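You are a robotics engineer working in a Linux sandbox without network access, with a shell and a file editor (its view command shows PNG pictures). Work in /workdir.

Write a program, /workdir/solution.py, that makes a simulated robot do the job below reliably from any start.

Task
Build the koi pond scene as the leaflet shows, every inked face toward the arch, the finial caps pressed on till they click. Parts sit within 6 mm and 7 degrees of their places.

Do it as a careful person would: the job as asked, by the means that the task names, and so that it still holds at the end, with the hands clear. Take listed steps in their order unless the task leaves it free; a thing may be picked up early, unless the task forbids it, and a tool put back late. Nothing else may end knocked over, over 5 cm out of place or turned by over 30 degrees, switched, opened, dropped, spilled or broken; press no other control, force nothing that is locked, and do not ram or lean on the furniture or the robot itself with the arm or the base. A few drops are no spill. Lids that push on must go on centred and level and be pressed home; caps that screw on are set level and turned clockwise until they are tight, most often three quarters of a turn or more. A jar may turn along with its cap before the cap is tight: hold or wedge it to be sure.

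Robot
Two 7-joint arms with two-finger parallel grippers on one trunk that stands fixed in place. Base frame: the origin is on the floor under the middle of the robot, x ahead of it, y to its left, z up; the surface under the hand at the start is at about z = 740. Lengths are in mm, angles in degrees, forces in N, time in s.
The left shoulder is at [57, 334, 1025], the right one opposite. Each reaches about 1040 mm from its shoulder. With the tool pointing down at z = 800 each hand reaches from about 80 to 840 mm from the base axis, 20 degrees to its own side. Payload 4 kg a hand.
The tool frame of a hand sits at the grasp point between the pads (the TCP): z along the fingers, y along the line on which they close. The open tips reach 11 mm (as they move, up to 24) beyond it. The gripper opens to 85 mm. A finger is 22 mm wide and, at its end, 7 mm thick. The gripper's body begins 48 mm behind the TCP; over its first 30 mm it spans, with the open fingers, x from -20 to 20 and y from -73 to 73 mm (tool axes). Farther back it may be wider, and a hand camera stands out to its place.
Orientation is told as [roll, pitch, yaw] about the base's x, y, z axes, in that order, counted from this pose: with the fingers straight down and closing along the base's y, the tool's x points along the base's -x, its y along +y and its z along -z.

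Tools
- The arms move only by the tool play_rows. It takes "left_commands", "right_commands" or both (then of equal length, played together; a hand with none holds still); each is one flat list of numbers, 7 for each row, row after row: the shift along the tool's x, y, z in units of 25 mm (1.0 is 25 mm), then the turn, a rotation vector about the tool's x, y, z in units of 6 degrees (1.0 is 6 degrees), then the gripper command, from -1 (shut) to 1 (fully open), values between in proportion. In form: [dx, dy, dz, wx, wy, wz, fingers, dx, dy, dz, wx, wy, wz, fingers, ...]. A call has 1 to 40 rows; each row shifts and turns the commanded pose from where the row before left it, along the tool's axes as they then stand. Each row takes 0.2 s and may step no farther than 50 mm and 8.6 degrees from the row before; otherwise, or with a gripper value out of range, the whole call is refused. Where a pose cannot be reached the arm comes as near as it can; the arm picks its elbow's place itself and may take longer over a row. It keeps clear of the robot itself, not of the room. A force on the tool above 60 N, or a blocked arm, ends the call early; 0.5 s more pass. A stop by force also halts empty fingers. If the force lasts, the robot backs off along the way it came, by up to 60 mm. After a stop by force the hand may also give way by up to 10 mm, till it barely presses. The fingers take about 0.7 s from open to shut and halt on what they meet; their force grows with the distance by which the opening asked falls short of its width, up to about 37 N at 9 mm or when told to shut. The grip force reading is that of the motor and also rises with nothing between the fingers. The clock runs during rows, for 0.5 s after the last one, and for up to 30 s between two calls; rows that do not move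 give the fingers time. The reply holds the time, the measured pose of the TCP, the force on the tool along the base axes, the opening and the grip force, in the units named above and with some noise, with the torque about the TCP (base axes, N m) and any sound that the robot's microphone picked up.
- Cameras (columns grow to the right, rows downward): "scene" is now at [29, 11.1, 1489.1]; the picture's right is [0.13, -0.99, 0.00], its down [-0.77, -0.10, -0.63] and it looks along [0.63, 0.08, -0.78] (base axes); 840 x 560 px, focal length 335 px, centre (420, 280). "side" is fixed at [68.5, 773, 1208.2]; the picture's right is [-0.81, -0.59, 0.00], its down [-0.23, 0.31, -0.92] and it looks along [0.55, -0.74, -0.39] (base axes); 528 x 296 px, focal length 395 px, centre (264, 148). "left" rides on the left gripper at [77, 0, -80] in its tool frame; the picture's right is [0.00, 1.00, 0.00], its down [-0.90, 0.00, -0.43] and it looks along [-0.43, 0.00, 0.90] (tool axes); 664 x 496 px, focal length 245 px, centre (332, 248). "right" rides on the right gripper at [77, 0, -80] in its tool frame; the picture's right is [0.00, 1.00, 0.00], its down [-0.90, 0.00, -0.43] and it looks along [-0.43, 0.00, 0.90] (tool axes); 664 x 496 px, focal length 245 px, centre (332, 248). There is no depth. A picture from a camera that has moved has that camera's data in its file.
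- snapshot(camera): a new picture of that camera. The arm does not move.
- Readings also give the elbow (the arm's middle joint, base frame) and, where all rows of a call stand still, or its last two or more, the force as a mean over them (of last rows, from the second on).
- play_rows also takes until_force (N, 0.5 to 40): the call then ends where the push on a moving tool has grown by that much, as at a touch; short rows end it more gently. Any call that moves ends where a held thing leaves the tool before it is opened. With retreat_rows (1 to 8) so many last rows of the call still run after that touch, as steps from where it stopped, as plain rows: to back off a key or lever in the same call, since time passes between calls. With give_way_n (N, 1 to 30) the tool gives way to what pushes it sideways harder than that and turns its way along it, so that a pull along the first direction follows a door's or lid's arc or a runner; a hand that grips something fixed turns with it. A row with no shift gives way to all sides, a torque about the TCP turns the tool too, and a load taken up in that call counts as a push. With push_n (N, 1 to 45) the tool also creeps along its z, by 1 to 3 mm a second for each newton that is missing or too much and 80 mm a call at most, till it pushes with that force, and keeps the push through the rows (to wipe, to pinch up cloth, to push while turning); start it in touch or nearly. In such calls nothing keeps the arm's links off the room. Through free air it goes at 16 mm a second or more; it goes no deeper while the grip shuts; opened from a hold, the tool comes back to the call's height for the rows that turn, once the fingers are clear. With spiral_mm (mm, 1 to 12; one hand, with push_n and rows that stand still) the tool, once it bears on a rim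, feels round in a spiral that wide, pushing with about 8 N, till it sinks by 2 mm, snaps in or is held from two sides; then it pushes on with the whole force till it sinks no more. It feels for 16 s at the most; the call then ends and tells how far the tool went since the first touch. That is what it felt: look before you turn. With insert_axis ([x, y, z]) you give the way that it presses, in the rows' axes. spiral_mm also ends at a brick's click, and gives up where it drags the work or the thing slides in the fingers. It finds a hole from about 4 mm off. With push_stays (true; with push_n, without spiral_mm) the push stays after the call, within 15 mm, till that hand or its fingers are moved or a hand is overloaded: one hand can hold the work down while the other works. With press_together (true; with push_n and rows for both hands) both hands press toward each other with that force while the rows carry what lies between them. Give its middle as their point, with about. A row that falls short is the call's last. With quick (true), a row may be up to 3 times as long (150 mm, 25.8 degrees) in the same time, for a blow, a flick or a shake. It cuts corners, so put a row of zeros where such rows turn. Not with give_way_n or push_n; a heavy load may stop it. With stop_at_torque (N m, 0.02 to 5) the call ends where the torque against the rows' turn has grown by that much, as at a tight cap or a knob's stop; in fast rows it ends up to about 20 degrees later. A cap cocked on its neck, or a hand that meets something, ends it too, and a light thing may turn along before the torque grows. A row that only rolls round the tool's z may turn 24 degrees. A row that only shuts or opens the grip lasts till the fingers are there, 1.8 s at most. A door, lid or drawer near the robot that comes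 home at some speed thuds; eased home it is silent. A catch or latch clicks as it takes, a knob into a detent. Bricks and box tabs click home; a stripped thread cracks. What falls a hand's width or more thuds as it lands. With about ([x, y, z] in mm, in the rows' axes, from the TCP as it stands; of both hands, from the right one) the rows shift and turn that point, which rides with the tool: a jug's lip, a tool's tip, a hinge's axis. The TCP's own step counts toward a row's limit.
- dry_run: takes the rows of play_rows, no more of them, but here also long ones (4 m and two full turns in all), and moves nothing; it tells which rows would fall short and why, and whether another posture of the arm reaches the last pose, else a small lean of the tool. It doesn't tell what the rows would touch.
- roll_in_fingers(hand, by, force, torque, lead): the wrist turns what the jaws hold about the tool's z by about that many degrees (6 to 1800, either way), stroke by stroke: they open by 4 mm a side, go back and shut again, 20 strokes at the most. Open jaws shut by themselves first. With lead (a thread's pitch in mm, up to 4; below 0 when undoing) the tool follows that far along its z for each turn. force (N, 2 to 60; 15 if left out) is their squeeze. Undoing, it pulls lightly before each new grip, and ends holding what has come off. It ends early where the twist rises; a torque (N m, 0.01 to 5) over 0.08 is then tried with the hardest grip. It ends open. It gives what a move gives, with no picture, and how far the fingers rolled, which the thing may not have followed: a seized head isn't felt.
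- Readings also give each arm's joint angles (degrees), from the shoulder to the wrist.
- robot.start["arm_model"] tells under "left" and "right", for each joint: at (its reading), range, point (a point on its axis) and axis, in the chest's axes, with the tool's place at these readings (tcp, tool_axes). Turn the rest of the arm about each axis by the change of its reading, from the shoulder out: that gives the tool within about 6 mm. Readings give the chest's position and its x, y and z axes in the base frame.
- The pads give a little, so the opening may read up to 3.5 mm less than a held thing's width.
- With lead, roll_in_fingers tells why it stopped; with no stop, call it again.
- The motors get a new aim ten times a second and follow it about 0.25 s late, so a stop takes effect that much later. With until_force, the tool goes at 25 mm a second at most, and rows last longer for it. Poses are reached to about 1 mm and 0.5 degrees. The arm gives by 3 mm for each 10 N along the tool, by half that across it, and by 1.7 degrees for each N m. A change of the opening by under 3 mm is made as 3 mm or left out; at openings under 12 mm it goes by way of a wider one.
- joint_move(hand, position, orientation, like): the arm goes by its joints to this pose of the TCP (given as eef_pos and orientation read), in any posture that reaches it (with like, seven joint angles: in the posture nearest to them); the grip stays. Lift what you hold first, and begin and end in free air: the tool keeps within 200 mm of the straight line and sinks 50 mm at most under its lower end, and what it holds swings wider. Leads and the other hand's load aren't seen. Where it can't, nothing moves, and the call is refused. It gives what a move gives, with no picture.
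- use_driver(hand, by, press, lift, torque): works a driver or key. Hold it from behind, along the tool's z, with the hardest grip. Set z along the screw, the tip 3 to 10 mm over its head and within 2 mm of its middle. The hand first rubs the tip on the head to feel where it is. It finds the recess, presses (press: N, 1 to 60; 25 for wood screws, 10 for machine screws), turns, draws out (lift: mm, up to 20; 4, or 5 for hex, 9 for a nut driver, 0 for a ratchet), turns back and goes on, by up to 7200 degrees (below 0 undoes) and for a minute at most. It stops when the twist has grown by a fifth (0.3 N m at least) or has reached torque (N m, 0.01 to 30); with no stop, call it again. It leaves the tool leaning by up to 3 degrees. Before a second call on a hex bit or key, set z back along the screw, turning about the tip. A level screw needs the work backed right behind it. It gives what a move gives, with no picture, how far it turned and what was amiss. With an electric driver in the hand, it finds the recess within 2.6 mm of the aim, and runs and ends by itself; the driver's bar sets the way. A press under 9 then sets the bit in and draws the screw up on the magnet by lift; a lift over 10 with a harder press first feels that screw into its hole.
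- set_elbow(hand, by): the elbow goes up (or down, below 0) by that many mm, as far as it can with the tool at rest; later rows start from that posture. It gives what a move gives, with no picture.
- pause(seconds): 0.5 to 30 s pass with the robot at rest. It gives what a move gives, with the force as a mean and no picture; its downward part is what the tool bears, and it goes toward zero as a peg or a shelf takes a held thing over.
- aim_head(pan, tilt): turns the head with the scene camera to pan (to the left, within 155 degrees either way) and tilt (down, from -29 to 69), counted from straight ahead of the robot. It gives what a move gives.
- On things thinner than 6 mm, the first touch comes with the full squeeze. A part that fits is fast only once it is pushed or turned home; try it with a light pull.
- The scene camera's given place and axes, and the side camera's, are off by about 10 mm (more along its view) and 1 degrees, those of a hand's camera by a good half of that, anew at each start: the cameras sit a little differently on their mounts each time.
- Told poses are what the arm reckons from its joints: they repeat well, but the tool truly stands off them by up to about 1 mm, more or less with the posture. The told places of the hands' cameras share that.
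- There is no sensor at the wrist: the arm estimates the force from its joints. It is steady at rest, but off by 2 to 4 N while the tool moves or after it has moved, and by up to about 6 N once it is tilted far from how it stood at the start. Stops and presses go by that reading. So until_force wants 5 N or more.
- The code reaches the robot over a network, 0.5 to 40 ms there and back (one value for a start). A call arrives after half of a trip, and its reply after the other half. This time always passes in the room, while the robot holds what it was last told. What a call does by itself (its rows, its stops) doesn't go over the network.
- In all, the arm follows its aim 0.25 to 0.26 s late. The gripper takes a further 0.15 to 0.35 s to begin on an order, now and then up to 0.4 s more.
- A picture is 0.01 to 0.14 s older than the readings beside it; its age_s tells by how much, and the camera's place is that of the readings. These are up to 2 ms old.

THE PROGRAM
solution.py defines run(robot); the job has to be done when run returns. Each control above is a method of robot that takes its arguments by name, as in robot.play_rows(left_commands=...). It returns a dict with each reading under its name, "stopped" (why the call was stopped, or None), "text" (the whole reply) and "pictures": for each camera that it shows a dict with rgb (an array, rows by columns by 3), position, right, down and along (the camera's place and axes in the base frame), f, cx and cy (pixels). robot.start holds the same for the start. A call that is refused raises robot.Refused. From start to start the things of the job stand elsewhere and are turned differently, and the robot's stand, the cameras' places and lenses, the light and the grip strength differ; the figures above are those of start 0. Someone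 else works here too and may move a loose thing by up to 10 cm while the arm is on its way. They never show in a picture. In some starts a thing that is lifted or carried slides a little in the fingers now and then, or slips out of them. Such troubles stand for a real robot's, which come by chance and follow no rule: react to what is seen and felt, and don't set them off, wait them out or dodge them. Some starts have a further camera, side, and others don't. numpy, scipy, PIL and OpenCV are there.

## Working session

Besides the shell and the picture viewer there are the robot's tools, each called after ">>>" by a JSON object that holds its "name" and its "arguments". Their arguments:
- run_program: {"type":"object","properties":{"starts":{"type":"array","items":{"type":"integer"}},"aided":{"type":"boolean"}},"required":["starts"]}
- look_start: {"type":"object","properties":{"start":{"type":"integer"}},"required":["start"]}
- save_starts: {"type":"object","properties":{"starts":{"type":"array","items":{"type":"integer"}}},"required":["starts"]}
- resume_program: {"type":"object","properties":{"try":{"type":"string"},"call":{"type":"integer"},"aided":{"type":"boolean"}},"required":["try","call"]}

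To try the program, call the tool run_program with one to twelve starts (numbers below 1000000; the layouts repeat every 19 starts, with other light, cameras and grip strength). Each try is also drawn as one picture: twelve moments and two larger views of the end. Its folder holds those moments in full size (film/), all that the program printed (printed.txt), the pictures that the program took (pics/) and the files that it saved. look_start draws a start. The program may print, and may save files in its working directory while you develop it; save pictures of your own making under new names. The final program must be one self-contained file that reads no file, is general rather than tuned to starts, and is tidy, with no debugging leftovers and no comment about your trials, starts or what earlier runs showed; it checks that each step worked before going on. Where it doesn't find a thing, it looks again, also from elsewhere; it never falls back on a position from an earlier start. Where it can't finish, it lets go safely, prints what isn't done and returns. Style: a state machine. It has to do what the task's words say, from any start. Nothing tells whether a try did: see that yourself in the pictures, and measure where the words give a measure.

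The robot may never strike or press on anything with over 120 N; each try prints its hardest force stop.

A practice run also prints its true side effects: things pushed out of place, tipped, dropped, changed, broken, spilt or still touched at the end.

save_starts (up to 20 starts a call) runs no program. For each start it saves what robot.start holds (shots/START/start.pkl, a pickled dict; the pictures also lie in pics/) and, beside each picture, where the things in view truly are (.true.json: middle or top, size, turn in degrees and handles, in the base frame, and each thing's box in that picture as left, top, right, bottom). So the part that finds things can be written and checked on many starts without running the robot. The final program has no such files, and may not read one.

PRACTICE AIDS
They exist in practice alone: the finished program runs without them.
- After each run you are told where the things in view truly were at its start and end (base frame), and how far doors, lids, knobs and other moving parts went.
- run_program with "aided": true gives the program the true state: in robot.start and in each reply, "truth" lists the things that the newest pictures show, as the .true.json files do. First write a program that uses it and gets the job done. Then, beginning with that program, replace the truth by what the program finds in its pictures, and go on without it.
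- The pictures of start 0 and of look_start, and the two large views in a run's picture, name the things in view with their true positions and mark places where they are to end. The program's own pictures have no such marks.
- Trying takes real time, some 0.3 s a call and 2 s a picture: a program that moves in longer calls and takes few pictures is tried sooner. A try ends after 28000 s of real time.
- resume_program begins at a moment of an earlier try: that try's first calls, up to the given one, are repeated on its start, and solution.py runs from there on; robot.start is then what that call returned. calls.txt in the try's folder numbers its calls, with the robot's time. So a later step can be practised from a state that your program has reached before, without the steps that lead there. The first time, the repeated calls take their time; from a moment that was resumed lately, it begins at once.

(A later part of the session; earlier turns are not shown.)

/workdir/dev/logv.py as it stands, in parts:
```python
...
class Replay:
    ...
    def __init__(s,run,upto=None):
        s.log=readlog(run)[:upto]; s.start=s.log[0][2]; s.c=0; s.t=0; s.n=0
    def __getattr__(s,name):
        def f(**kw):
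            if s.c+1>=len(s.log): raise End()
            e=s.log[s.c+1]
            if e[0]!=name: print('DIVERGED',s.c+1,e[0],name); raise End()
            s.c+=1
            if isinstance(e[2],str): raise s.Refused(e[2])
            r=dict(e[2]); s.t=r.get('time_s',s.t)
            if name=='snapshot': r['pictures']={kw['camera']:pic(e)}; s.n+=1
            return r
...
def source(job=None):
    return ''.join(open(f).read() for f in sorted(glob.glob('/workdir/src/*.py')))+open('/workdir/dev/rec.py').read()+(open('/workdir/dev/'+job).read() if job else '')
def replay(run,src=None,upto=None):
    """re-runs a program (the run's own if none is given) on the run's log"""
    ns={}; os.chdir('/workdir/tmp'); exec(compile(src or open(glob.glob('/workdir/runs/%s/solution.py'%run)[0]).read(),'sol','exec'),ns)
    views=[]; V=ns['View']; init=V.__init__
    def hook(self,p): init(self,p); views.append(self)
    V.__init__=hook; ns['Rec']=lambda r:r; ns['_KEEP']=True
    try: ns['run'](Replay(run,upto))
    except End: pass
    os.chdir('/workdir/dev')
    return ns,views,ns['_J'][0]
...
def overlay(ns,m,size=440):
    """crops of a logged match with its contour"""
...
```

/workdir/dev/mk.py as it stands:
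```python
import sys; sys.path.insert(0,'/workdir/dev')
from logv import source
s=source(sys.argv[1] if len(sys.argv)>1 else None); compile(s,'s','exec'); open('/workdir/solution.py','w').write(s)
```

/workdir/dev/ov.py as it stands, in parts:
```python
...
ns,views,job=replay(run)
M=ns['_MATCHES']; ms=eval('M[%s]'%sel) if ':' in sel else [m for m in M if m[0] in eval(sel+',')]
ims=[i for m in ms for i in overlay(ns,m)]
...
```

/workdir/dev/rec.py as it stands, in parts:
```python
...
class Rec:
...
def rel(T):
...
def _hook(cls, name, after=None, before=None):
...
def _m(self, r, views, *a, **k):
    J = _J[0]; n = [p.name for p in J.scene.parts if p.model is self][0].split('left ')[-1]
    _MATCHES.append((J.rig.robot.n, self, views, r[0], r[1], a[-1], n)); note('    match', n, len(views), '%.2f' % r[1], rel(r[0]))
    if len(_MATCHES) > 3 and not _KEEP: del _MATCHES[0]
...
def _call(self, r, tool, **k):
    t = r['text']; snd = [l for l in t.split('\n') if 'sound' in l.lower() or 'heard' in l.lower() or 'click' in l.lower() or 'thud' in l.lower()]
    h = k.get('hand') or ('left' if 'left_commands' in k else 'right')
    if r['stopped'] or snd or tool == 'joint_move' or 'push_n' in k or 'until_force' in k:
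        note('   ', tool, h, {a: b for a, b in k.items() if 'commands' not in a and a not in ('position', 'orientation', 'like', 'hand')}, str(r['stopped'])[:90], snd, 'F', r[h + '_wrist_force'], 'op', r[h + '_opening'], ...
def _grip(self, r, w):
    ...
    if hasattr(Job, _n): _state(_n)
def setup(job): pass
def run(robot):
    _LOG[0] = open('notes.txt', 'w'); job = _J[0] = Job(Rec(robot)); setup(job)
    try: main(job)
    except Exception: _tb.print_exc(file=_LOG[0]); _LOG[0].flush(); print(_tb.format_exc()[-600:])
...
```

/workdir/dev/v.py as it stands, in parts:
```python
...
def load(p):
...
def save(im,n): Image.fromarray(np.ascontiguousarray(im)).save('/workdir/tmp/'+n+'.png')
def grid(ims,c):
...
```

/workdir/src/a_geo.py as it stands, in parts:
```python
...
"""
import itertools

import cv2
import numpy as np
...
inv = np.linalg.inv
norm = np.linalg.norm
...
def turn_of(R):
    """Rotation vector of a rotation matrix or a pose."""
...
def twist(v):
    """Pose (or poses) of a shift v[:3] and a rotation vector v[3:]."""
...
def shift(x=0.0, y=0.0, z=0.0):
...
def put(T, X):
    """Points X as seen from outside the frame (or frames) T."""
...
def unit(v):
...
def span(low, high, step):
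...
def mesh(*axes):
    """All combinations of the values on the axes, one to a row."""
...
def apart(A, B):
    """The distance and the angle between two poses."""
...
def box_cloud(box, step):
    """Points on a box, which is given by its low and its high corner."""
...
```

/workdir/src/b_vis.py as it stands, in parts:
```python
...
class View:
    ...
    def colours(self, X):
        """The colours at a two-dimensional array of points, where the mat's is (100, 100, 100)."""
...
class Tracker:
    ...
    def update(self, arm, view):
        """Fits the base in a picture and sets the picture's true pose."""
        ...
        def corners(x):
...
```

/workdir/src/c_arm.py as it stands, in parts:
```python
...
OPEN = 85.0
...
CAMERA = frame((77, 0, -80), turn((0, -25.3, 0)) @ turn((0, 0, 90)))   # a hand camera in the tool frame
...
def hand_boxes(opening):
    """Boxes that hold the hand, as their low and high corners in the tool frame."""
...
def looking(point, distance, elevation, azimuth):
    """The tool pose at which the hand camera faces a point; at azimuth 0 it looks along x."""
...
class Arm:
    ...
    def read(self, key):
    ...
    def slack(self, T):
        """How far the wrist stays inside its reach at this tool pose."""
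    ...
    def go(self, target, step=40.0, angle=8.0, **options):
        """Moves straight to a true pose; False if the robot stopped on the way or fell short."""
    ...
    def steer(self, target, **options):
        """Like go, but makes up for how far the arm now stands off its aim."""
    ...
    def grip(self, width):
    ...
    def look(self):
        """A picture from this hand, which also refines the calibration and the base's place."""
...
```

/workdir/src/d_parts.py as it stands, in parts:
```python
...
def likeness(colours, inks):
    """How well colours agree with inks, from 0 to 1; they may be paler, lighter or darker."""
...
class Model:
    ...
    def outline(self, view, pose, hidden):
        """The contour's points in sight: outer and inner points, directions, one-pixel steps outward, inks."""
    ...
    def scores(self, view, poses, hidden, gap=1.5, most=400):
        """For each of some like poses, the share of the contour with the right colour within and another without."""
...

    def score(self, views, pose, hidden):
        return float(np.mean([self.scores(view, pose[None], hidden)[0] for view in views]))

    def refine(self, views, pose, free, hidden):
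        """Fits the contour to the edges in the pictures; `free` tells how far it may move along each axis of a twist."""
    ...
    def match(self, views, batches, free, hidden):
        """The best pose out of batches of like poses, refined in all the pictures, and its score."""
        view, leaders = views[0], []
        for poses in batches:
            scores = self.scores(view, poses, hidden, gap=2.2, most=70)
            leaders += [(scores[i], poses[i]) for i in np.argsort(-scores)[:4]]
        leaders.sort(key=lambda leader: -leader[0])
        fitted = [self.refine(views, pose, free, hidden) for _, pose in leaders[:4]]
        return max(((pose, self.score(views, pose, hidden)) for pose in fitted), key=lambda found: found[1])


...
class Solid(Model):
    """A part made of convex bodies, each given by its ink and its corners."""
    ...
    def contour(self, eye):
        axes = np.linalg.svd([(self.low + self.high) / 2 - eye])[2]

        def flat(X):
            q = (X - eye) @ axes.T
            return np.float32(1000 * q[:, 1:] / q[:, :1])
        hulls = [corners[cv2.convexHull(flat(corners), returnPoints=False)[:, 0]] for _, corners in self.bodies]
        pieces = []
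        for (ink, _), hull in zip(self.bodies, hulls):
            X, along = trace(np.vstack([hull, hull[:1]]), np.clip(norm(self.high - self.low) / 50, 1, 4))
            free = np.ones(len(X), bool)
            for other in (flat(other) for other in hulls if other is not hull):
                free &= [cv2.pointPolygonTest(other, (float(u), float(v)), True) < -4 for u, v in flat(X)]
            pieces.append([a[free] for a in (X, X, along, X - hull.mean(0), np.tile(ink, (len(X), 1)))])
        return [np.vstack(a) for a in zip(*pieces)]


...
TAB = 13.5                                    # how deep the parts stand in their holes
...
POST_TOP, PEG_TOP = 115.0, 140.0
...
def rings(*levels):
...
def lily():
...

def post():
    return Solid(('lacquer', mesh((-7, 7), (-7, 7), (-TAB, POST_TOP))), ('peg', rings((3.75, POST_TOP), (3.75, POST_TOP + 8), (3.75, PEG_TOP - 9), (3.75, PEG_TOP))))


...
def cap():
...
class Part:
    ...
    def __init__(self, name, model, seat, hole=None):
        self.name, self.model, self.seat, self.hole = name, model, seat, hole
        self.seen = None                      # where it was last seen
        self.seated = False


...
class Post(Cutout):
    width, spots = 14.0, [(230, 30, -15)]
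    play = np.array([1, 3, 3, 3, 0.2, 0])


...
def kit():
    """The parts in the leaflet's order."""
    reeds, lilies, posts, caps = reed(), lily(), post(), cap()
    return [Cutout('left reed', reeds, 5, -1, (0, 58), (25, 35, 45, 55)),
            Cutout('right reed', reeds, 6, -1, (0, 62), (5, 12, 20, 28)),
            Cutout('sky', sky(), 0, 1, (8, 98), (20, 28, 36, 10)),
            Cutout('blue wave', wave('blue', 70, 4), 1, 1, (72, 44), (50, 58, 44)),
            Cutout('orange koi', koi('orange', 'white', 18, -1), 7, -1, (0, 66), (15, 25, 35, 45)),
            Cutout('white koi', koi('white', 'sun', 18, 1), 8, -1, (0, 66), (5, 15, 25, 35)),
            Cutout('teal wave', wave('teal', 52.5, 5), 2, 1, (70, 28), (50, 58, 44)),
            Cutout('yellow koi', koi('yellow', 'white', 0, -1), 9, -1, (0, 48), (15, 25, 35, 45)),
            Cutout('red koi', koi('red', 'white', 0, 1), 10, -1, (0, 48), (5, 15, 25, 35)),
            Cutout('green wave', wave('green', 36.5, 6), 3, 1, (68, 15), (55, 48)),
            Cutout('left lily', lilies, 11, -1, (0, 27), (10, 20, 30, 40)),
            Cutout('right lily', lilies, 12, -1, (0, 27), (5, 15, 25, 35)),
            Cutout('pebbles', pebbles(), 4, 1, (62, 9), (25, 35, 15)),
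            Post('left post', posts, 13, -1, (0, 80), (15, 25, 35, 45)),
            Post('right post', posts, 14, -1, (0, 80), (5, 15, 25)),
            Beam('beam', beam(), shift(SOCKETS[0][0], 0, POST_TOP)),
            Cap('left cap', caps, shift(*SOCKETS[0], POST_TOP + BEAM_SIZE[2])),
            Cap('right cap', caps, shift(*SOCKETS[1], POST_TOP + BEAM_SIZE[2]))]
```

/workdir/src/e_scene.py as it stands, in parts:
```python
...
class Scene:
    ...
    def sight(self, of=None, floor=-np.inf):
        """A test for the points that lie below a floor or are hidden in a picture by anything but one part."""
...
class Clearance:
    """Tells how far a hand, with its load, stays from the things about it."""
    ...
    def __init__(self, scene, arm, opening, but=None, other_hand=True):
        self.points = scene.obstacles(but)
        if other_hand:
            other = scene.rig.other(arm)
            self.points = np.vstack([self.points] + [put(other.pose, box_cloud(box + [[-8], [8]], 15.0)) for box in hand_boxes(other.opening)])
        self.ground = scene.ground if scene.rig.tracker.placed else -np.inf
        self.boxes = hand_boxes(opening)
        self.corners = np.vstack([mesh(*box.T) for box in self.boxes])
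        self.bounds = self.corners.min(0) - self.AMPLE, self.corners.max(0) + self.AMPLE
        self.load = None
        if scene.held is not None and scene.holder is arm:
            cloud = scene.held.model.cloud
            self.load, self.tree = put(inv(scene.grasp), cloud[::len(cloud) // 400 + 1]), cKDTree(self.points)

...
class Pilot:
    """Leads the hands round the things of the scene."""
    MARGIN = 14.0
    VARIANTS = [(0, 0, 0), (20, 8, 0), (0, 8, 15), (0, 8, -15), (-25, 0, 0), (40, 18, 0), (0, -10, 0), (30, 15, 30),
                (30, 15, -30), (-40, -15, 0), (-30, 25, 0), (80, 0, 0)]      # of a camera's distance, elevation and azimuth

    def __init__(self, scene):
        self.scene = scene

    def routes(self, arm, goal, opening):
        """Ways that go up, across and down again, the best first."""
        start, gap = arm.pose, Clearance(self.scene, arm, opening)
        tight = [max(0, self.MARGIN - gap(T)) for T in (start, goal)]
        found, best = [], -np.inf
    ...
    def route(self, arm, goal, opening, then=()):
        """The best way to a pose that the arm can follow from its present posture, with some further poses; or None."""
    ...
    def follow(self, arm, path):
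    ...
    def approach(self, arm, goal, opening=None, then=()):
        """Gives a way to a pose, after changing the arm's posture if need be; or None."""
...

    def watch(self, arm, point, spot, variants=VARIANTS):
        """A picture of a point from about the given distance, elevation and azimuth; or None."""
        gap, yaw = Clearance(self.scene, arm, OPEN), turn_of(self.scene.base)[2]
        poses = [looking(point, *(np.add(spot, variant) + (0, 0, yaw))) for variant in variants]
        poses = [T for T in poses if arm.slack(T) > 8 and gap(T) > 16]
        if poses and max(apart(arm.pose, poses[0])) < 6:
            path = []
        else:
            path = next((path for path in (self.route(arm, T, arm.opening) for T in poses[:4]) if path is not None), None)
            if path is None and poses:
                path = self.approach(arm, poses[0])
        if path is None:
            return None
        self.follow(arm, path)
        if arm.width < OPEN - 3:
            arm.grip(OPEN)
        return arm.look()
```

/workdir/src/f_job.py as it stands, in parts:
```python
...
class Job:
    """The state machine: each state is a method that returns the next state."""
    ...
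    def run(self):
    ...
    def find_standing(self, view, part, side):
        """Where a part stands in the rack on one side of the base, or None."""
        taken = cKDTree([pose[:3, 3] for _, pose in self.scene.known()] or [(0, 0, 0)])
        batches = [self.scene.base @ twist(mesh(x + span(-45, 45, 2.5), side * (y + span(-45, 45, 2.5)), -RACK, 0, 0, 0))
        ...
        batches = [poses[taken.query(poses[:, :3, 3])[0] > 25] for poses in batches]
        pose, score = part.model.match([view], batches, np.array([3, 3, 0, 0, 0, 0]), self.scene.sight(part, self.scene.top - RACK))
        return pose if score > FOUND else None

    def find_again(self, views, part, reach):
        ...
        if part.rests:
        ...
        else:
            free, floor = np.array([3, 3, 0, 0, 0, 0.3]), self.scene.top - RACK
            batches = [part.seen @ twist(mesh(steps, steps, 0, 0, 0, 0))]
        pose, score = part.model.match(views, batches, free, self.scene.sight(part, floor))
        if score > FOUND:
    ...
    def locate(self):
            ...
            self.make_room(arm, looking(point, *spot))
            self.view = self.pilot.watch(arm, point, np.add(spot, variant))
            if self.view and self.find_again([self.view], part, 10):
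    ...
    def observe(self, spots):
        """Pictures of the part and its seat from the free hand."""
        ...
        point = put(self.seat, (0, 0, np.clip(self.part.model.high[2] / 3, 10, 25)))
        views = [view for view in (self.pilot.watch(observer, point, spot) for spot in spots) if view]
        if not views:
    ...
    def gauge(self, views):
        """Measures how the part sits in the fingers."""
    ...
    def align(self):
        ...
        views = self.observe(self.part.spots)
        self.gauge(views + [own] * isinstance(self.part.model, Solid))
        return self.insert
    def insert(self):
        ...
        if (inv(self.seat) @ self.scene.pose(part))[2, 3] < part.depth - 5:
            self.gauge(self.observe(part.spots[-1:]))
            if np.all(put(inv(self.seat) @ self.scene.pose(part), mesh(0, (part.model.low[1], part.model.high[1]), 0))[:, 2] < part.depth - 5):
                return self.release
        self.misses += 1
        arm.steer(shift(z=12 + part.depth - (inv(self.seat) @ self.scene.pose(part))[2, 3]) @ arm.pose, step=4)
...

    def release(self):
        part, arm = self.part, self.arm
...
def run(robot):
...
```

View /workdir/tmp/a.png

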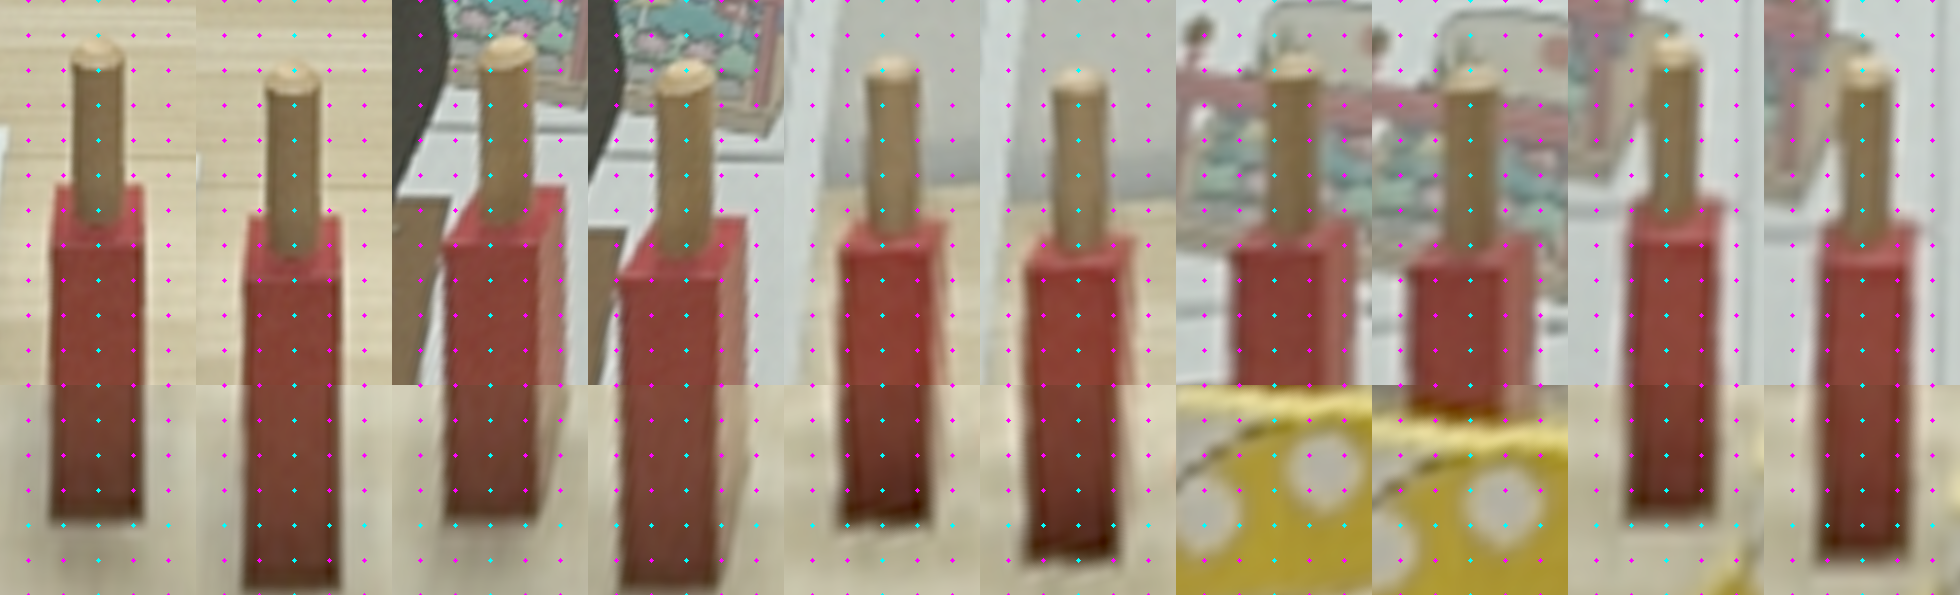

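```bash
cd /workdir/dev && cat > t8.py <<'E'
from logv import *; from v import *
ns,views,job=replay('009*'); globals().update({k:ns[k] for k in 'shift put frame spin inv likeness'.split()})
n,model,vs,T,sc,hid,name=ns['_MATCHES'][-1]
for v in vs:
    X,inner,_,across,inks=model.outline(v,T,hid)
    a,b=(v.colours(put(T[None],P))[0] for P in (inner-1.5*across,X+1.5*across))
    print(v.n,v.white,len(X),model.scores(v,T[None],hid))
    for i in range(0,len(X),8): print(X[i].round(),a[i].round(),b[i].round(),likeness(a[i][None],inks[i][None]))
E
python t8.py
```

```text
the left post is not seen in the fingers
19 [166.61 169.63 161.13] 74 [0.37]
[-7. -7. 73.] [36. 20. 18.] [90. 87. 83.] [0.68]
[-7. -7. 48.] [40. 16. 10.] [64. 48. 31.] [0.52]
[-7. -7. 24.] [40. 17. 11.] [81. 64. 41.] [0.59]
[-7. -7. -1.] [38. 15. 10.] [70. 54. 42.] [0.56]
[ -7.   6. -14.] [38. 16. 11.] [8. 1. 0.] [0.58]
[ 7.  7. -4.] [68. 50. 41.] [76. 60. 45.] [0.23]
[ 7.  7. 21.] [70. 54. 47.] [75. 58. 43.] [0.12]
[ 7.  7. 45.] [66. 49. 42.] [87. 68. 48.] [0.18]
[ 7.  7. 70.] [55. 39. 34.] [44. 32. 22.] [0.27]
[  1.   4. 120.] [25. 19. 12.] [52. 50. 45.] [0.35]
18 [147.31 159.02 157.99] 88 [0.25]
[ -7.   4. 115.] [39.  9.  9.] [14. 12. 10.] [0.49]
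[-7.  7. 93.] [40. 28. 26.] [16. 17. 15.] [0.21]
[-7.  7. 69.] [64. 46. 41.] [86. 67. 50.] [0.24]
[-7.  7. 44.] [70. 53. 47.] [81. 63. 46.] [0.14]
[-7.  7. 19.] [79. 60. 53.] [62. 47. 34.] [0.11]
[-7.  7. -6.] [73. 55. 46.] [61. 46. 33.] [0.17]
[  7.   7. -10.] [63. 45. 36.] [83. 65. 49.] [0.34]
[ 7.  7. 14.] [75. 56. 48.] [85. 68. 51.] [0.16]
[ 7.  7. 39.] [72. 54. 47.] [95. 76. 58.] [0.16]
[ 7.  7. 64.] [64. 47. 40.] [90. 72. 55.] [0.23]
[  7.   7. 110.] [51. 28. 24.] [34. 29. 26.] [0.91]
```

```bash
cd /workdir && python - <<'E'
import re
def sub(f,a,b,c=1):
    s=open(f).read(); assert s.count(a)>=1,(f,a); open(f,'w').write(s.replace(a,b) if c==0 else s.replace(a,b,c))
f='src/d_parts.py'
sub(f,'''    def score(self, views, pose, hidden):
        return float(np.mean([self.scores(view, pose[None], hidden)[0] for view in views]))

''','')
sub(f,'''refined in all the pictures, and its score."""''','''refined in all the pictures, and its score in the first."""''')
sub(f,'''(pose, self.score(views, pose, hidden))''','''(pose, self.scores(view, pose[None], hidden)[0])''')
sub(f,'''        for (ink, _), hull in zip(self.bodies, hulls):''','''        for (ink, corners), hull in zip(self.bodies, hulls):''')
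sub(f,'''            pieces.append([a[free] for a in (X, X, along, X - hull.mean(0), np.tile(ink, (len(X), 1)))])''',
'''            out, inner = X - hull.mean(0), X
            if len(corners) == 8:             # a box's face mirrors the room where it is seen at a slant
                arm = (X - corners.mean(0)) * (np.abs(along) < 0.5)
                facing = unit(eye - X) * np.sign(arm)
                inner = X - 2 * arm * (facing < 0) * (facing.max(1, keepdims=True) < 0.42)
            pieces.append([a[free] for a in (X, inner, along, out, np.tile(ink, (len(X), 1)))])''')
sub(f,'''def post():
    return Solid(('lacquer', mesh((-7, 7), (-7, 7), (-TAB, POST_TOP))), ('peg', rings((3.75, POST_TOP), (3.75, POST_TOP + 8), (3.75, PEG_TOP - 9), (3.75, PEG_TOP))))''',
'''def post(bottom):
    peg = rings((3.75, POST_TOP), (3.75, POST_TOP + 8), (3.75, PEG_TOP - 9), (3.75, PEG_TOP - 2), (2.4, PEG_TOP))
    return Solid(('lacquer', mesh((-7, 7), (-7, 7), (bottom, POST_TOP))), ('peg', peg))''')
sub(f,'''        self.seen = None                      # where it was last seen''','''        self.shown = model                    # what shows of it while it is not held
        self.seen = None                      # where it was last seen''')
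sub(f,'''    width, spots = 14.0, [(230, 30, -15)]
    play = np.array([1, 3, 3, 3, 0.2, 0])
''','''    width, spots = 14.0, [(230, 30, 0)]
    play = np.array([0.2, 3, 3, 3, 0, 0])
    upper = post(0)

    def __init__(self, *arguments):
        super().__init__(*arguments)
        self.shown = self.upper
''')
sub(f,'lily(), post(), cap()','lily(), post(-TAB), cap()')
f='src/f_job.py'
sub(f,'pose, score = part.model.match([view], batches, np.array([3, 3, 0, 0, 0, 0])','pose, score = part.shown.match([view], batches, np.array([3, 3, 0, 0, 0, 0])')
sub(f,'''            batches = [part.seen @ twist(mesh(steps, steps, 0, 0, 0, 0))]
        pose, score = part.model.match(''','''            batches = [part.seen @ twist(mesh(steps, steps, floor - part.seen[2, 3], 0, 0, 0))]
        pose, score = part.shown.match(''')
sub(f,'''self.gauge(views + [own] * isinstance(self.part.model, Solid))''','''self.gauge(views + [own] * bool(self.part.rests))''')
f='dev/rec.py'
sub(f,'if p.model is self]','if self in (p.model, p.shown)]')
sub(f,'def setup(job): pass','''def _ckpt(self):
    r = self.rig.robot; t = self.tracker; P = self.scene.parts
    d = dict(tr={k: v for k, v in vars(t).items() if k != 'hidden'}, parts=[(p.seen, p.seated) for p in P], racks=self.scene.racks,
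             arms=[(a.aim, a.width) for a in self.rig.arms], start={k: v for k, v in r.start.items() if k != 'pictures'}, state={k: v for k, v in self.rig.state.items() if k != 'pictures'},
             part=P.index(self.part) if self.part else None, arm=self.arm and self.arm.name, grasp=self.grasp, about=self.about, held=self.scene.held is not None, sgrasp=self.scene.grasp)
    _pk.dump(d, open('ck%d.pkl' % r.c, 'wb'))
for _n in 'choose carry align insert press'.split():
    if hasattr(Job, _n): _hook(Job, _n, before=_ckpt)
RESUME = None
def _restore(robot):
    import glob
    d = _pk.load(open(glob.glob('/workdir/runs/%s/ck%d.pkl' % RESUME)[0], 'rb'))
    r = Rec(robot); r.start = {**d['start'], **d['state']}; r.c = RESUME[1]; r.f.seek(0); r.f.truncate(); _pk.dump(('start', {}, r.start), r.f)
    job = Job(r); vars(job.tracker).update(d['tr']); job.scene.racks = d['racks']
    for p, (a, b) in zip(job.scene.parts, d['parts']): p.seen, p.seated = a, b
    for a, (aim, w) in zip(job.rig.arms, d['arms']): a.aim, a.width = aim, w
    job.part = None if d['part'] is None else job.scene.parts[d['part']]; job.arm = d['arm'] and getattr(job.rig, d['arm']); job.grasp, job.about = d['grasp'], d['about']
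    if d['held']: job.scene.held, job.scene.holder, job.scene.grasp = job.part, job.arm, d['sgrasp']
    return job
def setup(job): pass''')
sub(f,'job = _J[0] = Job(Rec(robot)); setup(job)','job = _J[0] = _restore(robot) if RESUME else Job(Rec(robot)); setup(job)')
sub('dev/logv.py',"s.start=s.log[0][2]; s.c=0","s.start=s.log[0][2]; s.k=0; s.c=0")
s=open('dev/logv.py').read()
s=s.replace("if s.c+1>=len(s.log)","if s.k+1>=len(s.log)").replace("e=s.log[s.c+1]","e=s.log[s.k+1]").replace("            s.c+=1\n","            s.c+=1; s.k+=1\n")
s=s.replace("ns['Rec']=lambda r:r;","ns['Rec']=lambda r:setattr(r,'f',io.BytesIO()) or r;")
open('dev/logv.py','w').write(s)
E
cat > dev/j1.py <<'E'
def setup(job):
    for p in job.scene.parts[:13]: job.failures[p] = 9
E
cd dev && cat > t8.py <<'E'
from logv import *; from v import *
ns,views,job=replay('009*',source('j1.py'))
M=ns['_MATCHES']; ims=[i for m in M[-3:] for i in overlay(ns,m)]
save(grid(ims,min(4,len(ims))),'ov')
E
python t8.py; grep -A1 "post" ../tmp/notes.txt | cut -c1-150; head -c 600 ../runs/009_start0/calls.txt
```

```text
the right hand was held up on its way
DIVERGED 75 pause dry_run
  20   22.2     match post 1 0.83 [  84.44 -228.16   -3.      0.      0.      0.  ]
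  20   22.2     match post 1 0.71 [  88.47 -282.26   -3.      0.      0.      0.  ]
  20   22.2     match lily 1 0.70 [ -64.91 -249.95   -3.      0.      0.      0.  ]
--
  72   75.5 LOCATE left post  real 9
  74   78.5 RECOVER left post the right hand was held up on its way  real 9
  74   78.5 LOCATE left post  real 9
1 0.9 s play_rows
2 3.7 s joint_move
3 4.6 s play_rows
4 8.4 s joint_move
5 8.5 s dry_run
6 10.8 s play_rows
7 11.8 s pause
8 11.8 s snapshot
9 12.9 s dry_run
10 14.4 s play_rows
11 15.4 s pause
12 15.4 s snapshot
13 15.6 s dry_run
14 17.5 s play_rows
15 18.5 s pause
16 18.5 s snapshot
17 19.1 s dry_run
18 21.1 s play_rows
19 22.2 s pause
20 22.2 s snapshot
21 24.1 s dry_run
22 25.4 s play_rows
23 26.4 s pause
24 26.5 s snapshot
25 26.9 s dry_run
26 29.1 s play_rows
27 30.1 s pause
28 30.1 s snapshot
29 30.2 s dry_run
30 31.8 s play_rows
31 32.9 s pause
32 32.9 s snapshot
33 33.2 s dry_run
34 
```

```bash
cd /workdir && cat > dev/ed.py <<'E'
def sub(f,a,b,c=1):
    f='/workdir/'+f; s=open(f).read(); assert s.count(a)>=1,(f,a); open(f,'w').write(s.replace(a,b) if c==0 else s.replace(a,b,c))
E
PYTHONPATH=dev python - <<'E'
from ed import sub
f='src/f_job.py'
sub(f,'''                return self.release
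        self.misses += 1''','''                return self.press if isinstance(part, Cap) else self.release
        self.misses += 1''')
sub(f,'''    def release(self):''','''    def press(self):
        clicks = self.rig.clicks
        for force in (15, 15, 10):
            self.arm.go(shift(z=-12) @ self.arm.pose, step=0.7, until_force=force)
            if self.rig.clicks > clicks:
                break
        self.arm.steer(self.arm.pose)
        return self.release

    def release(self):''')
sub('dev/rec.py',"'op', r[h + '_opening'],","'op', r[h + '_opening'], 'z', r[h + '_eef_pos'][2],")
E
python dev/mk.py j1.py
```

```text
(no output)
```

>>> {"name": "run_program", "arguments": {"starts": [0]}}

```text
start 0: the program ran to its end; ended at 113 s after 98 calls; force stops 0; side effects: pond post1 is still touched; picture: runs/010_start0/film.png
truly, at the start (base frame, mm): sky panel middle [700.0, 355.0, 822.0], turned -90.0 degrees; reed cutout middle [700.0, -75.0, 813.0], turned -90.0 degrees; reed cutout middle [700.0, -235.0, 813.0], turned -90.0 degrees; wave panel middle [640.0, 355.0, 794.0], turned -90.0 degrees; koi cutout middle [625.0, -235.0, 801.0], turned -90.0 degrees; koi cutout middle [625.0, -65.0, 801.0], turned -90.0 degrees; wave panel middle [580.0, 355.0, 786.0], turned -90.0 degrees; koi cutout middle [625.0, -150.0, 792.0], turned -90.0 degrees; koi cutout middle [550.0, -235.0, 792.0], turned -90.0 degrees; wave panel middle [520.0, 355.0, 778.0], turned -90.0 degrees; lily cutout middle [550.0, -70.0, 782.0], turned -90.0 degrees; lily cutout middle [550.0, -150.0, 782.0], turned -90.0 degrees; pebble panel middle [460.0, 355.0, 771.0], turned -90.0 degrees; arch post middle [700.0, -128.0, 829.0], turned -90.0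 degrees; arch post middle [700.0, -182.0, 829.0], turned -90.0 degrees; arch beam middle [468.0, 100.0, 757.0], turned -90.0 degrees
truly, at the end (base frame, mm): sky panel middle [700.0, 355.0, 822.0], turned -90.0 degrees; reed cutout middle [700.0, -75.0, 813.0], turned -90.0 degrees; reed cutout middle [700.0, -235.0, 813.0], turned -90.0 degrees; wave panel middle [640.0, 355.0, 794.0], turned -90.0 degrees; koi cutout middle [625.0, -235.0, 801.0], turned -90.0 degrees; koi cutout middle [625.0, -65.0, 801.0], turned -90.0 degrees; wave panel middle [580.0, 355.0, 786.0], turned -90.0 degrees; koi cutout middle [625.0, -150.0, 792.0], turned -90.0 degrees; koi cutout middle [550.0, -235.0, 792.0], turned -90.0 degrees; wave panel middle [520.0, 355.0, 778.0], turned -90.0 degrees; lily cutout middle [550.0, -70.0, 782.0], turned -90.0 degrees; lily cutout middle [550.0, -150.0, 782.0], turned -90.0 degrees; pebble panel middle [460.0, 355.0, 771.0], turned -90.0 degrees; arch post middle [700.0, -128.0, 829.0], turned -90.0 degrees; arch post middle [539.0, 199.0, 833.0], turned -90.0 degrees; arch beam middle [468.0, 100.0, 757.0], turned -90.0 degrees
the free hand cannot see the seat
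```

```bash
cd /workdir && tail -n 22 runs/010_start0/notes.txt
```

```text
  54   58.2     match sky 1 0.74 [ 84.76 255.26  -3.     0.     0.     0.  ]
  58   63.5   look left #13 279 300 [615.81  99.43 768.6   -0.15] err [ 1.54 -2.25  1.64] q [ -6  38 -48 124 107  35  70]
  62   66.4   look left #14 276 300 [615.76  99.55 768.43  -0.14] err [ 0.86 -1.12  1.35] q [ 16  42 -45 102  71  61  63]
  66   71.7   look left #15 264 267 [615.36  99.95 768.31  -0.08] err [-0.39 -0.01  0.94] q [-38  72 -71  80  17  53  77]
  70   74.4   look left #16 288 292 [615.24 100.15 768.22  -0.06] err [-0.47  0.38  0.66] q [ -9  53 -51  70  28  64  53]
  72   78.0 LOCATE left post  real 103
  76   81.7   look right #17 92 103 [615.3  100.21 768.2   -0.05] err [0.11 0.33 0.22] q [-13  46 -55  83  56  59 126]
  76   81.7     match post 1 0.75 [  85.34 -281.98   -3.      0.      0.     -0.01]
  76   81.7   plan right about 0 grasp [  0.    -6.21 103.18] [ 0.    0.26 -0.97] [-0.    0.97  0.26]
  76   81.7 PICK left post  real 108
  81   90.1     play_rows right {'until_force': 12} None [] F [-0.1, 0.8, 0.3] op 31.7 z 867.5 q [-10  62 -46  52  26  72  69]
  82   91.4     grip right 0 13.9 37.2
  83   92.8 CARRY left post [ 162.55 -380.37   18.92    0.21   -0.34    0.12] real 121
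  88  101.2 ALIGN left post [ 0.41  0.25 25.03  0.22 -0.27  0.03] real 135
  90  102.2   look right #18 53 82 [615.3  100.07 768.19   0.02] err [0.13 0.6  0.25] q [ 29  60 -42  47  28  69  33]
  95  108.1   look left #19 243 295 [615.34 100.17 768.23  -0.  ] err [ 1.36 -1.1   1.35] q [ -9  26 -52 138 100  40  54]
  95  108.1     match post 1 0.51 [-75.53  99.13  21.2   -0.04  -0.28   0.08]
  95  108.1     match post 1 0.51 [-75.52  99.13  21.24  -0.04  -0.28   0.08]
  95  108.1   gauge slide [ 0.2  -0.59 -4.04 -0.27 -0.   -0.  ] at [ 0.48  0.13 21.24 -0.04 -0.28  0.08]
  95  108.1 INSERT left post [ 0.48  0.13 21.24 -0.04 -0.28  0.08] real 148
  98  112.9     play_rows right {'until_force': 6} None [] F [-1.0, 0.4, 1.3] op 13.9 z 875.8 q [ 29  61 -41  49  28  66  33]
  98  112.9 RECOVER left post the free hand cannot see the seat [ 0.22  0.    0.66  0.16 -0.19  0.01] real 158
```

```bash
cd /workdir/dev && cat > t8.py <<'E'
from logv import *; from v import *
ns,views,job=replay('010*'); globals().update({k:ns[k] for k in 'shift put frame spin inv likeness looking Clearance rel'.split()})
arm=job.rig.left; gap=Clearance(job.scene,arm,85); pt=put(job.seat,(0,0,25))
print(rel(arm.pose),gap(arm.pose),arm.slack(arm.pose))
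for v in ns['Pilot'].VARIANTS:
    T=looking(pt,*np.add((230,30,0),v)); print(v,round(gap(T)),round(arm.slack(T)),rel(T)[:3])
M=ns['_MATCHES']; ims=[i for m in M[-3:] for i in overlay(ns,m)]+[np.uint8(views[-1].rgb[::-1,::-1])]
save(grid(ims,4),'ov')
E
python t8.py
```

```text
the free hand cannot see the seat
[-165.19   98.31  118.22    0.1   145.24   -0.04] 12.064999454054714 10.67004136368098
(0, 0, 0) 13 10 [-166.34   98.99  118.06]
(20, 8, 0) 3 58 [-168.27   98.99  142.04]
(0, 8, 15) -5 96 [-149.9    79.19  129.73]
(0, 8, -15) 5 52 [-149.9   118.8   129.73]
(-25, 0, 0) -2 22 [-144.69   98.99  105.56]
(40, 18, 0) -1 128 [-159.92   98.99  171.15]
(0, -10, 0) 30 -51 [-181.13   98.99  100.96]
(30, 15, 30) -8 168 [-149.08   56.8   159.49]
(30, 15, -30) -2 106 [-149.08  141.19  159.49]
(-40, -15, 0) 22 -48 [-148.71   98.99   81.16]
(-30, 25, 0) -42 190 [-101.34   99.    122.95]
(80, 0, 0) 30 -17 [-235.62   98.99  158.06]
```

View /workdir/tmp/ov.png

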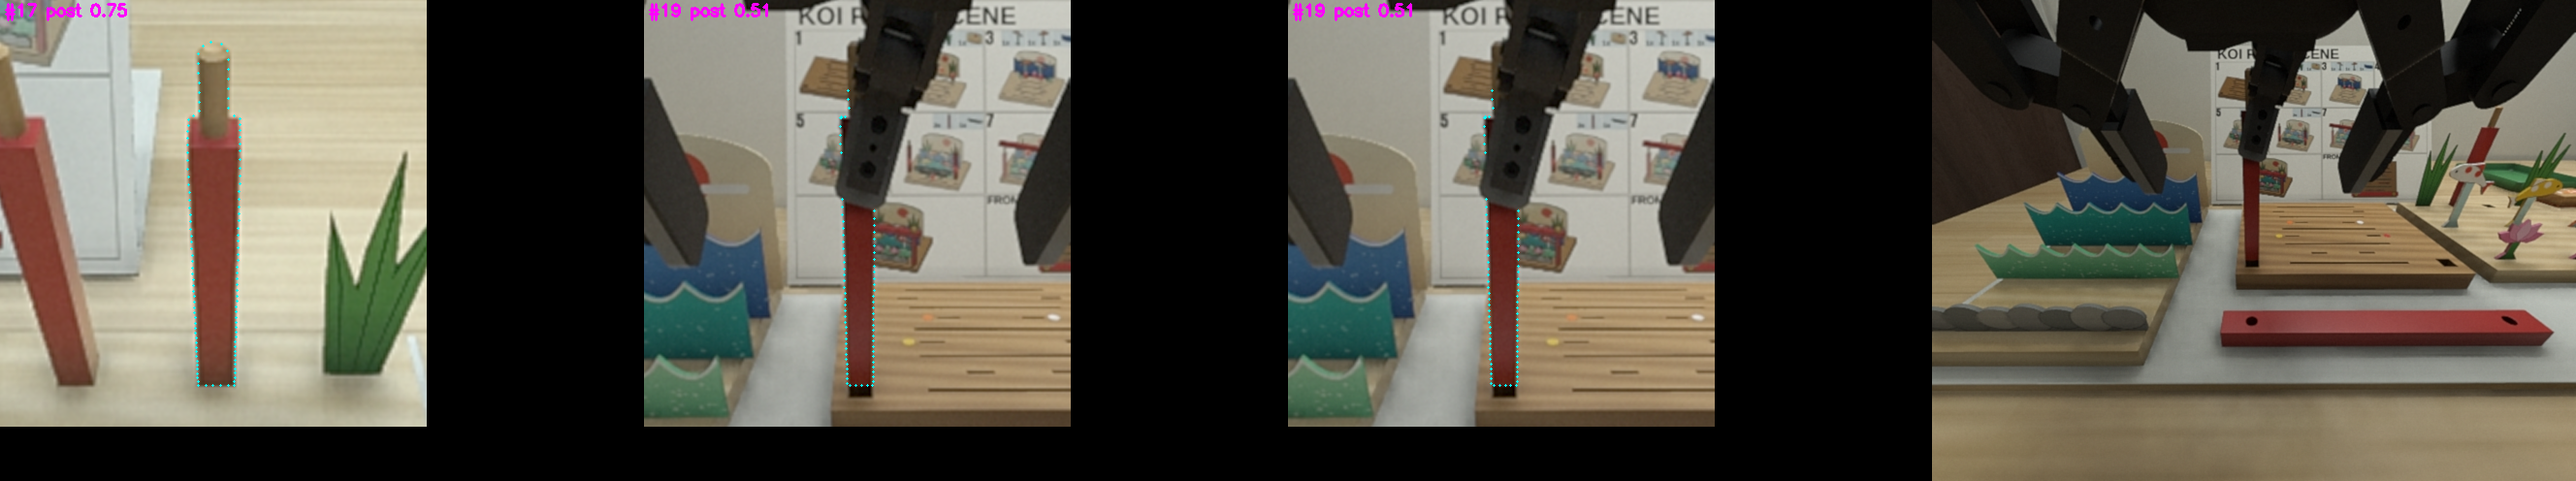

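```bash
cd /workdir && PYTHONPATH=dev python - <<'E'
from ed import sub
f='src/e_scene.py'
sub(f,'''    VARIANTS = [(0, 0, 0), (20, 8, 0), (0, 8, 15), (0, 8, -15), (-25, 0, 0), (40, 18, 0), (0, -10, 0), (30, 15, 30),
                (30, 15, -30), (-40, -15, 0), (-30, 25, 0), (80, 0, 0)]      # of a camera's distance, elevation and azimuth
''','''    VARIANTS = sorted(((norm(v / (45, 10, 17)), v) for v in mesh((-30, 0, 30, 60, 100), (-16, -8, 0, 8, 16, 25, 35), span(-60, 60, 15))),
                      key=lambda variant: variant[0])     # of a camera's distance, elevation and azimuth, with their costs
''')
s=open('/workdir/'+f).read(); i=s.index('    def watch(')
s=s[:i]+'''    def viewpoints(self, arm, point, spot, subject):
        """Free tool poses from which the camera faces a point and little of the subject is hidden, the best first."""
        gap, yaw = Clearance(self.scene, arm, OPEN), turn_of(self.scene.base)[2]
        other, hidden, found = self.scene.rig.other(arm), self.scene.sight(subject), []
        X = point[None] if subject is None else put(self.scene.pose(subject), subject.shown.cloud[::7])
        for cost, variant in self.VARIANTS:
            T = looking(point, *(spot + variant + (0, 0, yaw)))
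            if arm.slack(T) > 8 and gap(T) > 12:
                eye = SimpleNamespace(eye=put(T, CAMERA[:3, 3]), hands=[(inv(other.pose), hand_boxes(other.opening))])
                found.append((cost + 5 * hidden(eye, X).mean() * (subject is not None) - min(arm.slack(T), 40) / 60, T))
            if len(found) > 11:
                break
        return [T for _, T in sorted(found, key=lambda option: option[0])]

    def watch(self, arm, point, spot, subject=None):
        """A picture of a point from about the given distance, elevation and azimuth; or None."""
        poses = self.viewpoints(arm, point, spot, subject)
        if any(max(apart(arm.pose, T)) < 6 for T in poses[:2]):
            path = []
        else:
            path = next((path for path in (self.route(arm, T, arm.opening) for T in poses[:4]) if path is not None), None)
            if path is None and poses:
                path = self.approach(arm, poses[0])
        if path is None:
            return None
        self.follow(arm, path)
        if arm.width < OPEN - 3:
            arm.grip(OPEN)
        return arm.look()

'''
open('/workdir/'+f,'w').write(s)
sub(f,'''            self.points = np.vstack([self.points] + [put(other.pose, box_cloud(box + [[-8], [8]], 15.0)) for box in hand_boxes(other.opening)])
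''','''            hand = put(other.pose, np.vstack([box_cloud(box + [[-8], [8]], 15.0) for box in hand_boxes(other.opening)]))
            self.points = np.vstack([self.points, hand] + [hand - (0, 0, 30)] * (scene.holder is other))
''')
sub('src/a_geo.py','import itertools\n','import itertools\nfrom types import SimpleNamespace\n')
f='src/f_job.py'
sub(f,'self.pilot.watch(observer, point, spot) for','self.pilot.watch(observer, point, spot, self.part) for')
sub(f,'self.gauge(self.observe(part.spots[-1:]))','self.gauge([self.rig.other(arm).look()])')
sub(f,'self.pilot.watch(arm, point, np.add(spot, variant))','self.pilot.watch(arm, point, np.add(spot, variant), part)')
E
cat > dev/j2.py <<'E'
RESUME = ('010*', 88)
def setup(job):
    for p in job.scene.parts[:13]: job.failures[p] = 9
def main(job): job.find_base = lambda: job.align; job.run()
E
python dev/mk.py j2.py; ls runs/010_start0
```

```text
calls.txt
ck72.pkl
ck83.pkl
ck88.pkl
ck95.pkl
film
film.png
log.pkl
notes.txt
pics
printed.txt
solution.py
```

>>> {"name": "resume_program", "arguments": {"try": "010_start0", "call": 88}}

```text
start 0: the program ran to its end; ended at 281 s after 144 calls; force stops 0; side effects: pond finial1 is still touched; picture: runs/011_start0/film.png
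truly, at the start (base frame, mm): sky panel middle [700.0, 355.0, 822.0], turned -90.0 degrees; reed cutout middle [700.0, -75.0, 813.0], turned -90.0 degrees; reed cutout middle [700.0, -235.0, 813.0], turned -90.0 degrees; wave panel middle [640.0, 355.0, 794.0], turned -90.0 degrees; koi cutout middle [625.0, -235.0, 801.0], turned -90.0 degrees; koi cutout middle [625.0, -65.0, 801.0], turned -90.0 degrees; wave panel middle [580.0, 355.0, 786.0], turned -90.0 degrees; koi cutout middle [625.0, -150.0, 792.0], turned -90.0 degrees; koi cutout middle [550.0, -235.0, 792.0], turned -90.0 degrees; wave panel middle [520.0, 355.0, 778.0], turned -90.0 degrees; lily cutout middle [550.0, -70.0, 782.0], turned -90.0 degrees; lily cutout middle [550.0, -150.0, 782.0], turned -90.0 degrees; pebble panel middle [460.0, 355.0, 771.0], turned -90.0 degrees; arch post middle [700.0, -128.0, 829.0], turned -90.0 degrees; arch post middle [700.0, -182.0, 829.0], turned -90.0 degrees; arch beam middle [468.0, 100.0, 757.0], turned -90.0 degrees
truly, at the end (base frame, mm): sky panel middle [700.0, 355.0, 822.0], turned -90.0 degrees; reed cutout middle [700.0, -75.0, 813.0], turned -90.0 degrees; reed cutout middle [700.0, -235.0, 813.0], turned -90.0 degrees; wave panel middle [640.0, 355.0, 794.0], turned -90.0 degrees; koi cutout middle [625.0, -235.0, 801.0], turned -90.0 degrees; koi cutout middle [625.0, -65.0, 801.0], turned -90.0 degrees; wave panel middle [580.0, 355.0, 786.0], turned -90.0 degrees; koi cutout middle [625.0, -150.0, 792.0], turned -90.0 degrees; koi cutout middle [550.0, -235.0, 792.0], turned -90.0 degrees; wave panel middle [520.0, 355.0, 778.0], turned -90.0 degrees; lily cutout middle [550.0, -70.0, 782.0], turned -90.0 degrees; lily cutout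 middle [550.0, -150.0, 782.0], turned -90.0 degrees; pebble panel middle [460.0, 355.0, 771.0], turned -90.0 degrees; arch post middle [539.0, 1.0, 832.0], turned -90.0 degrees; arch post middle [539.0, 199.0, 832.0], turned -90.0 degrees; arch beam middle [539.0, 100.0, 892.0], turned -90.0 degrees
the free hand cannot see the seat
```

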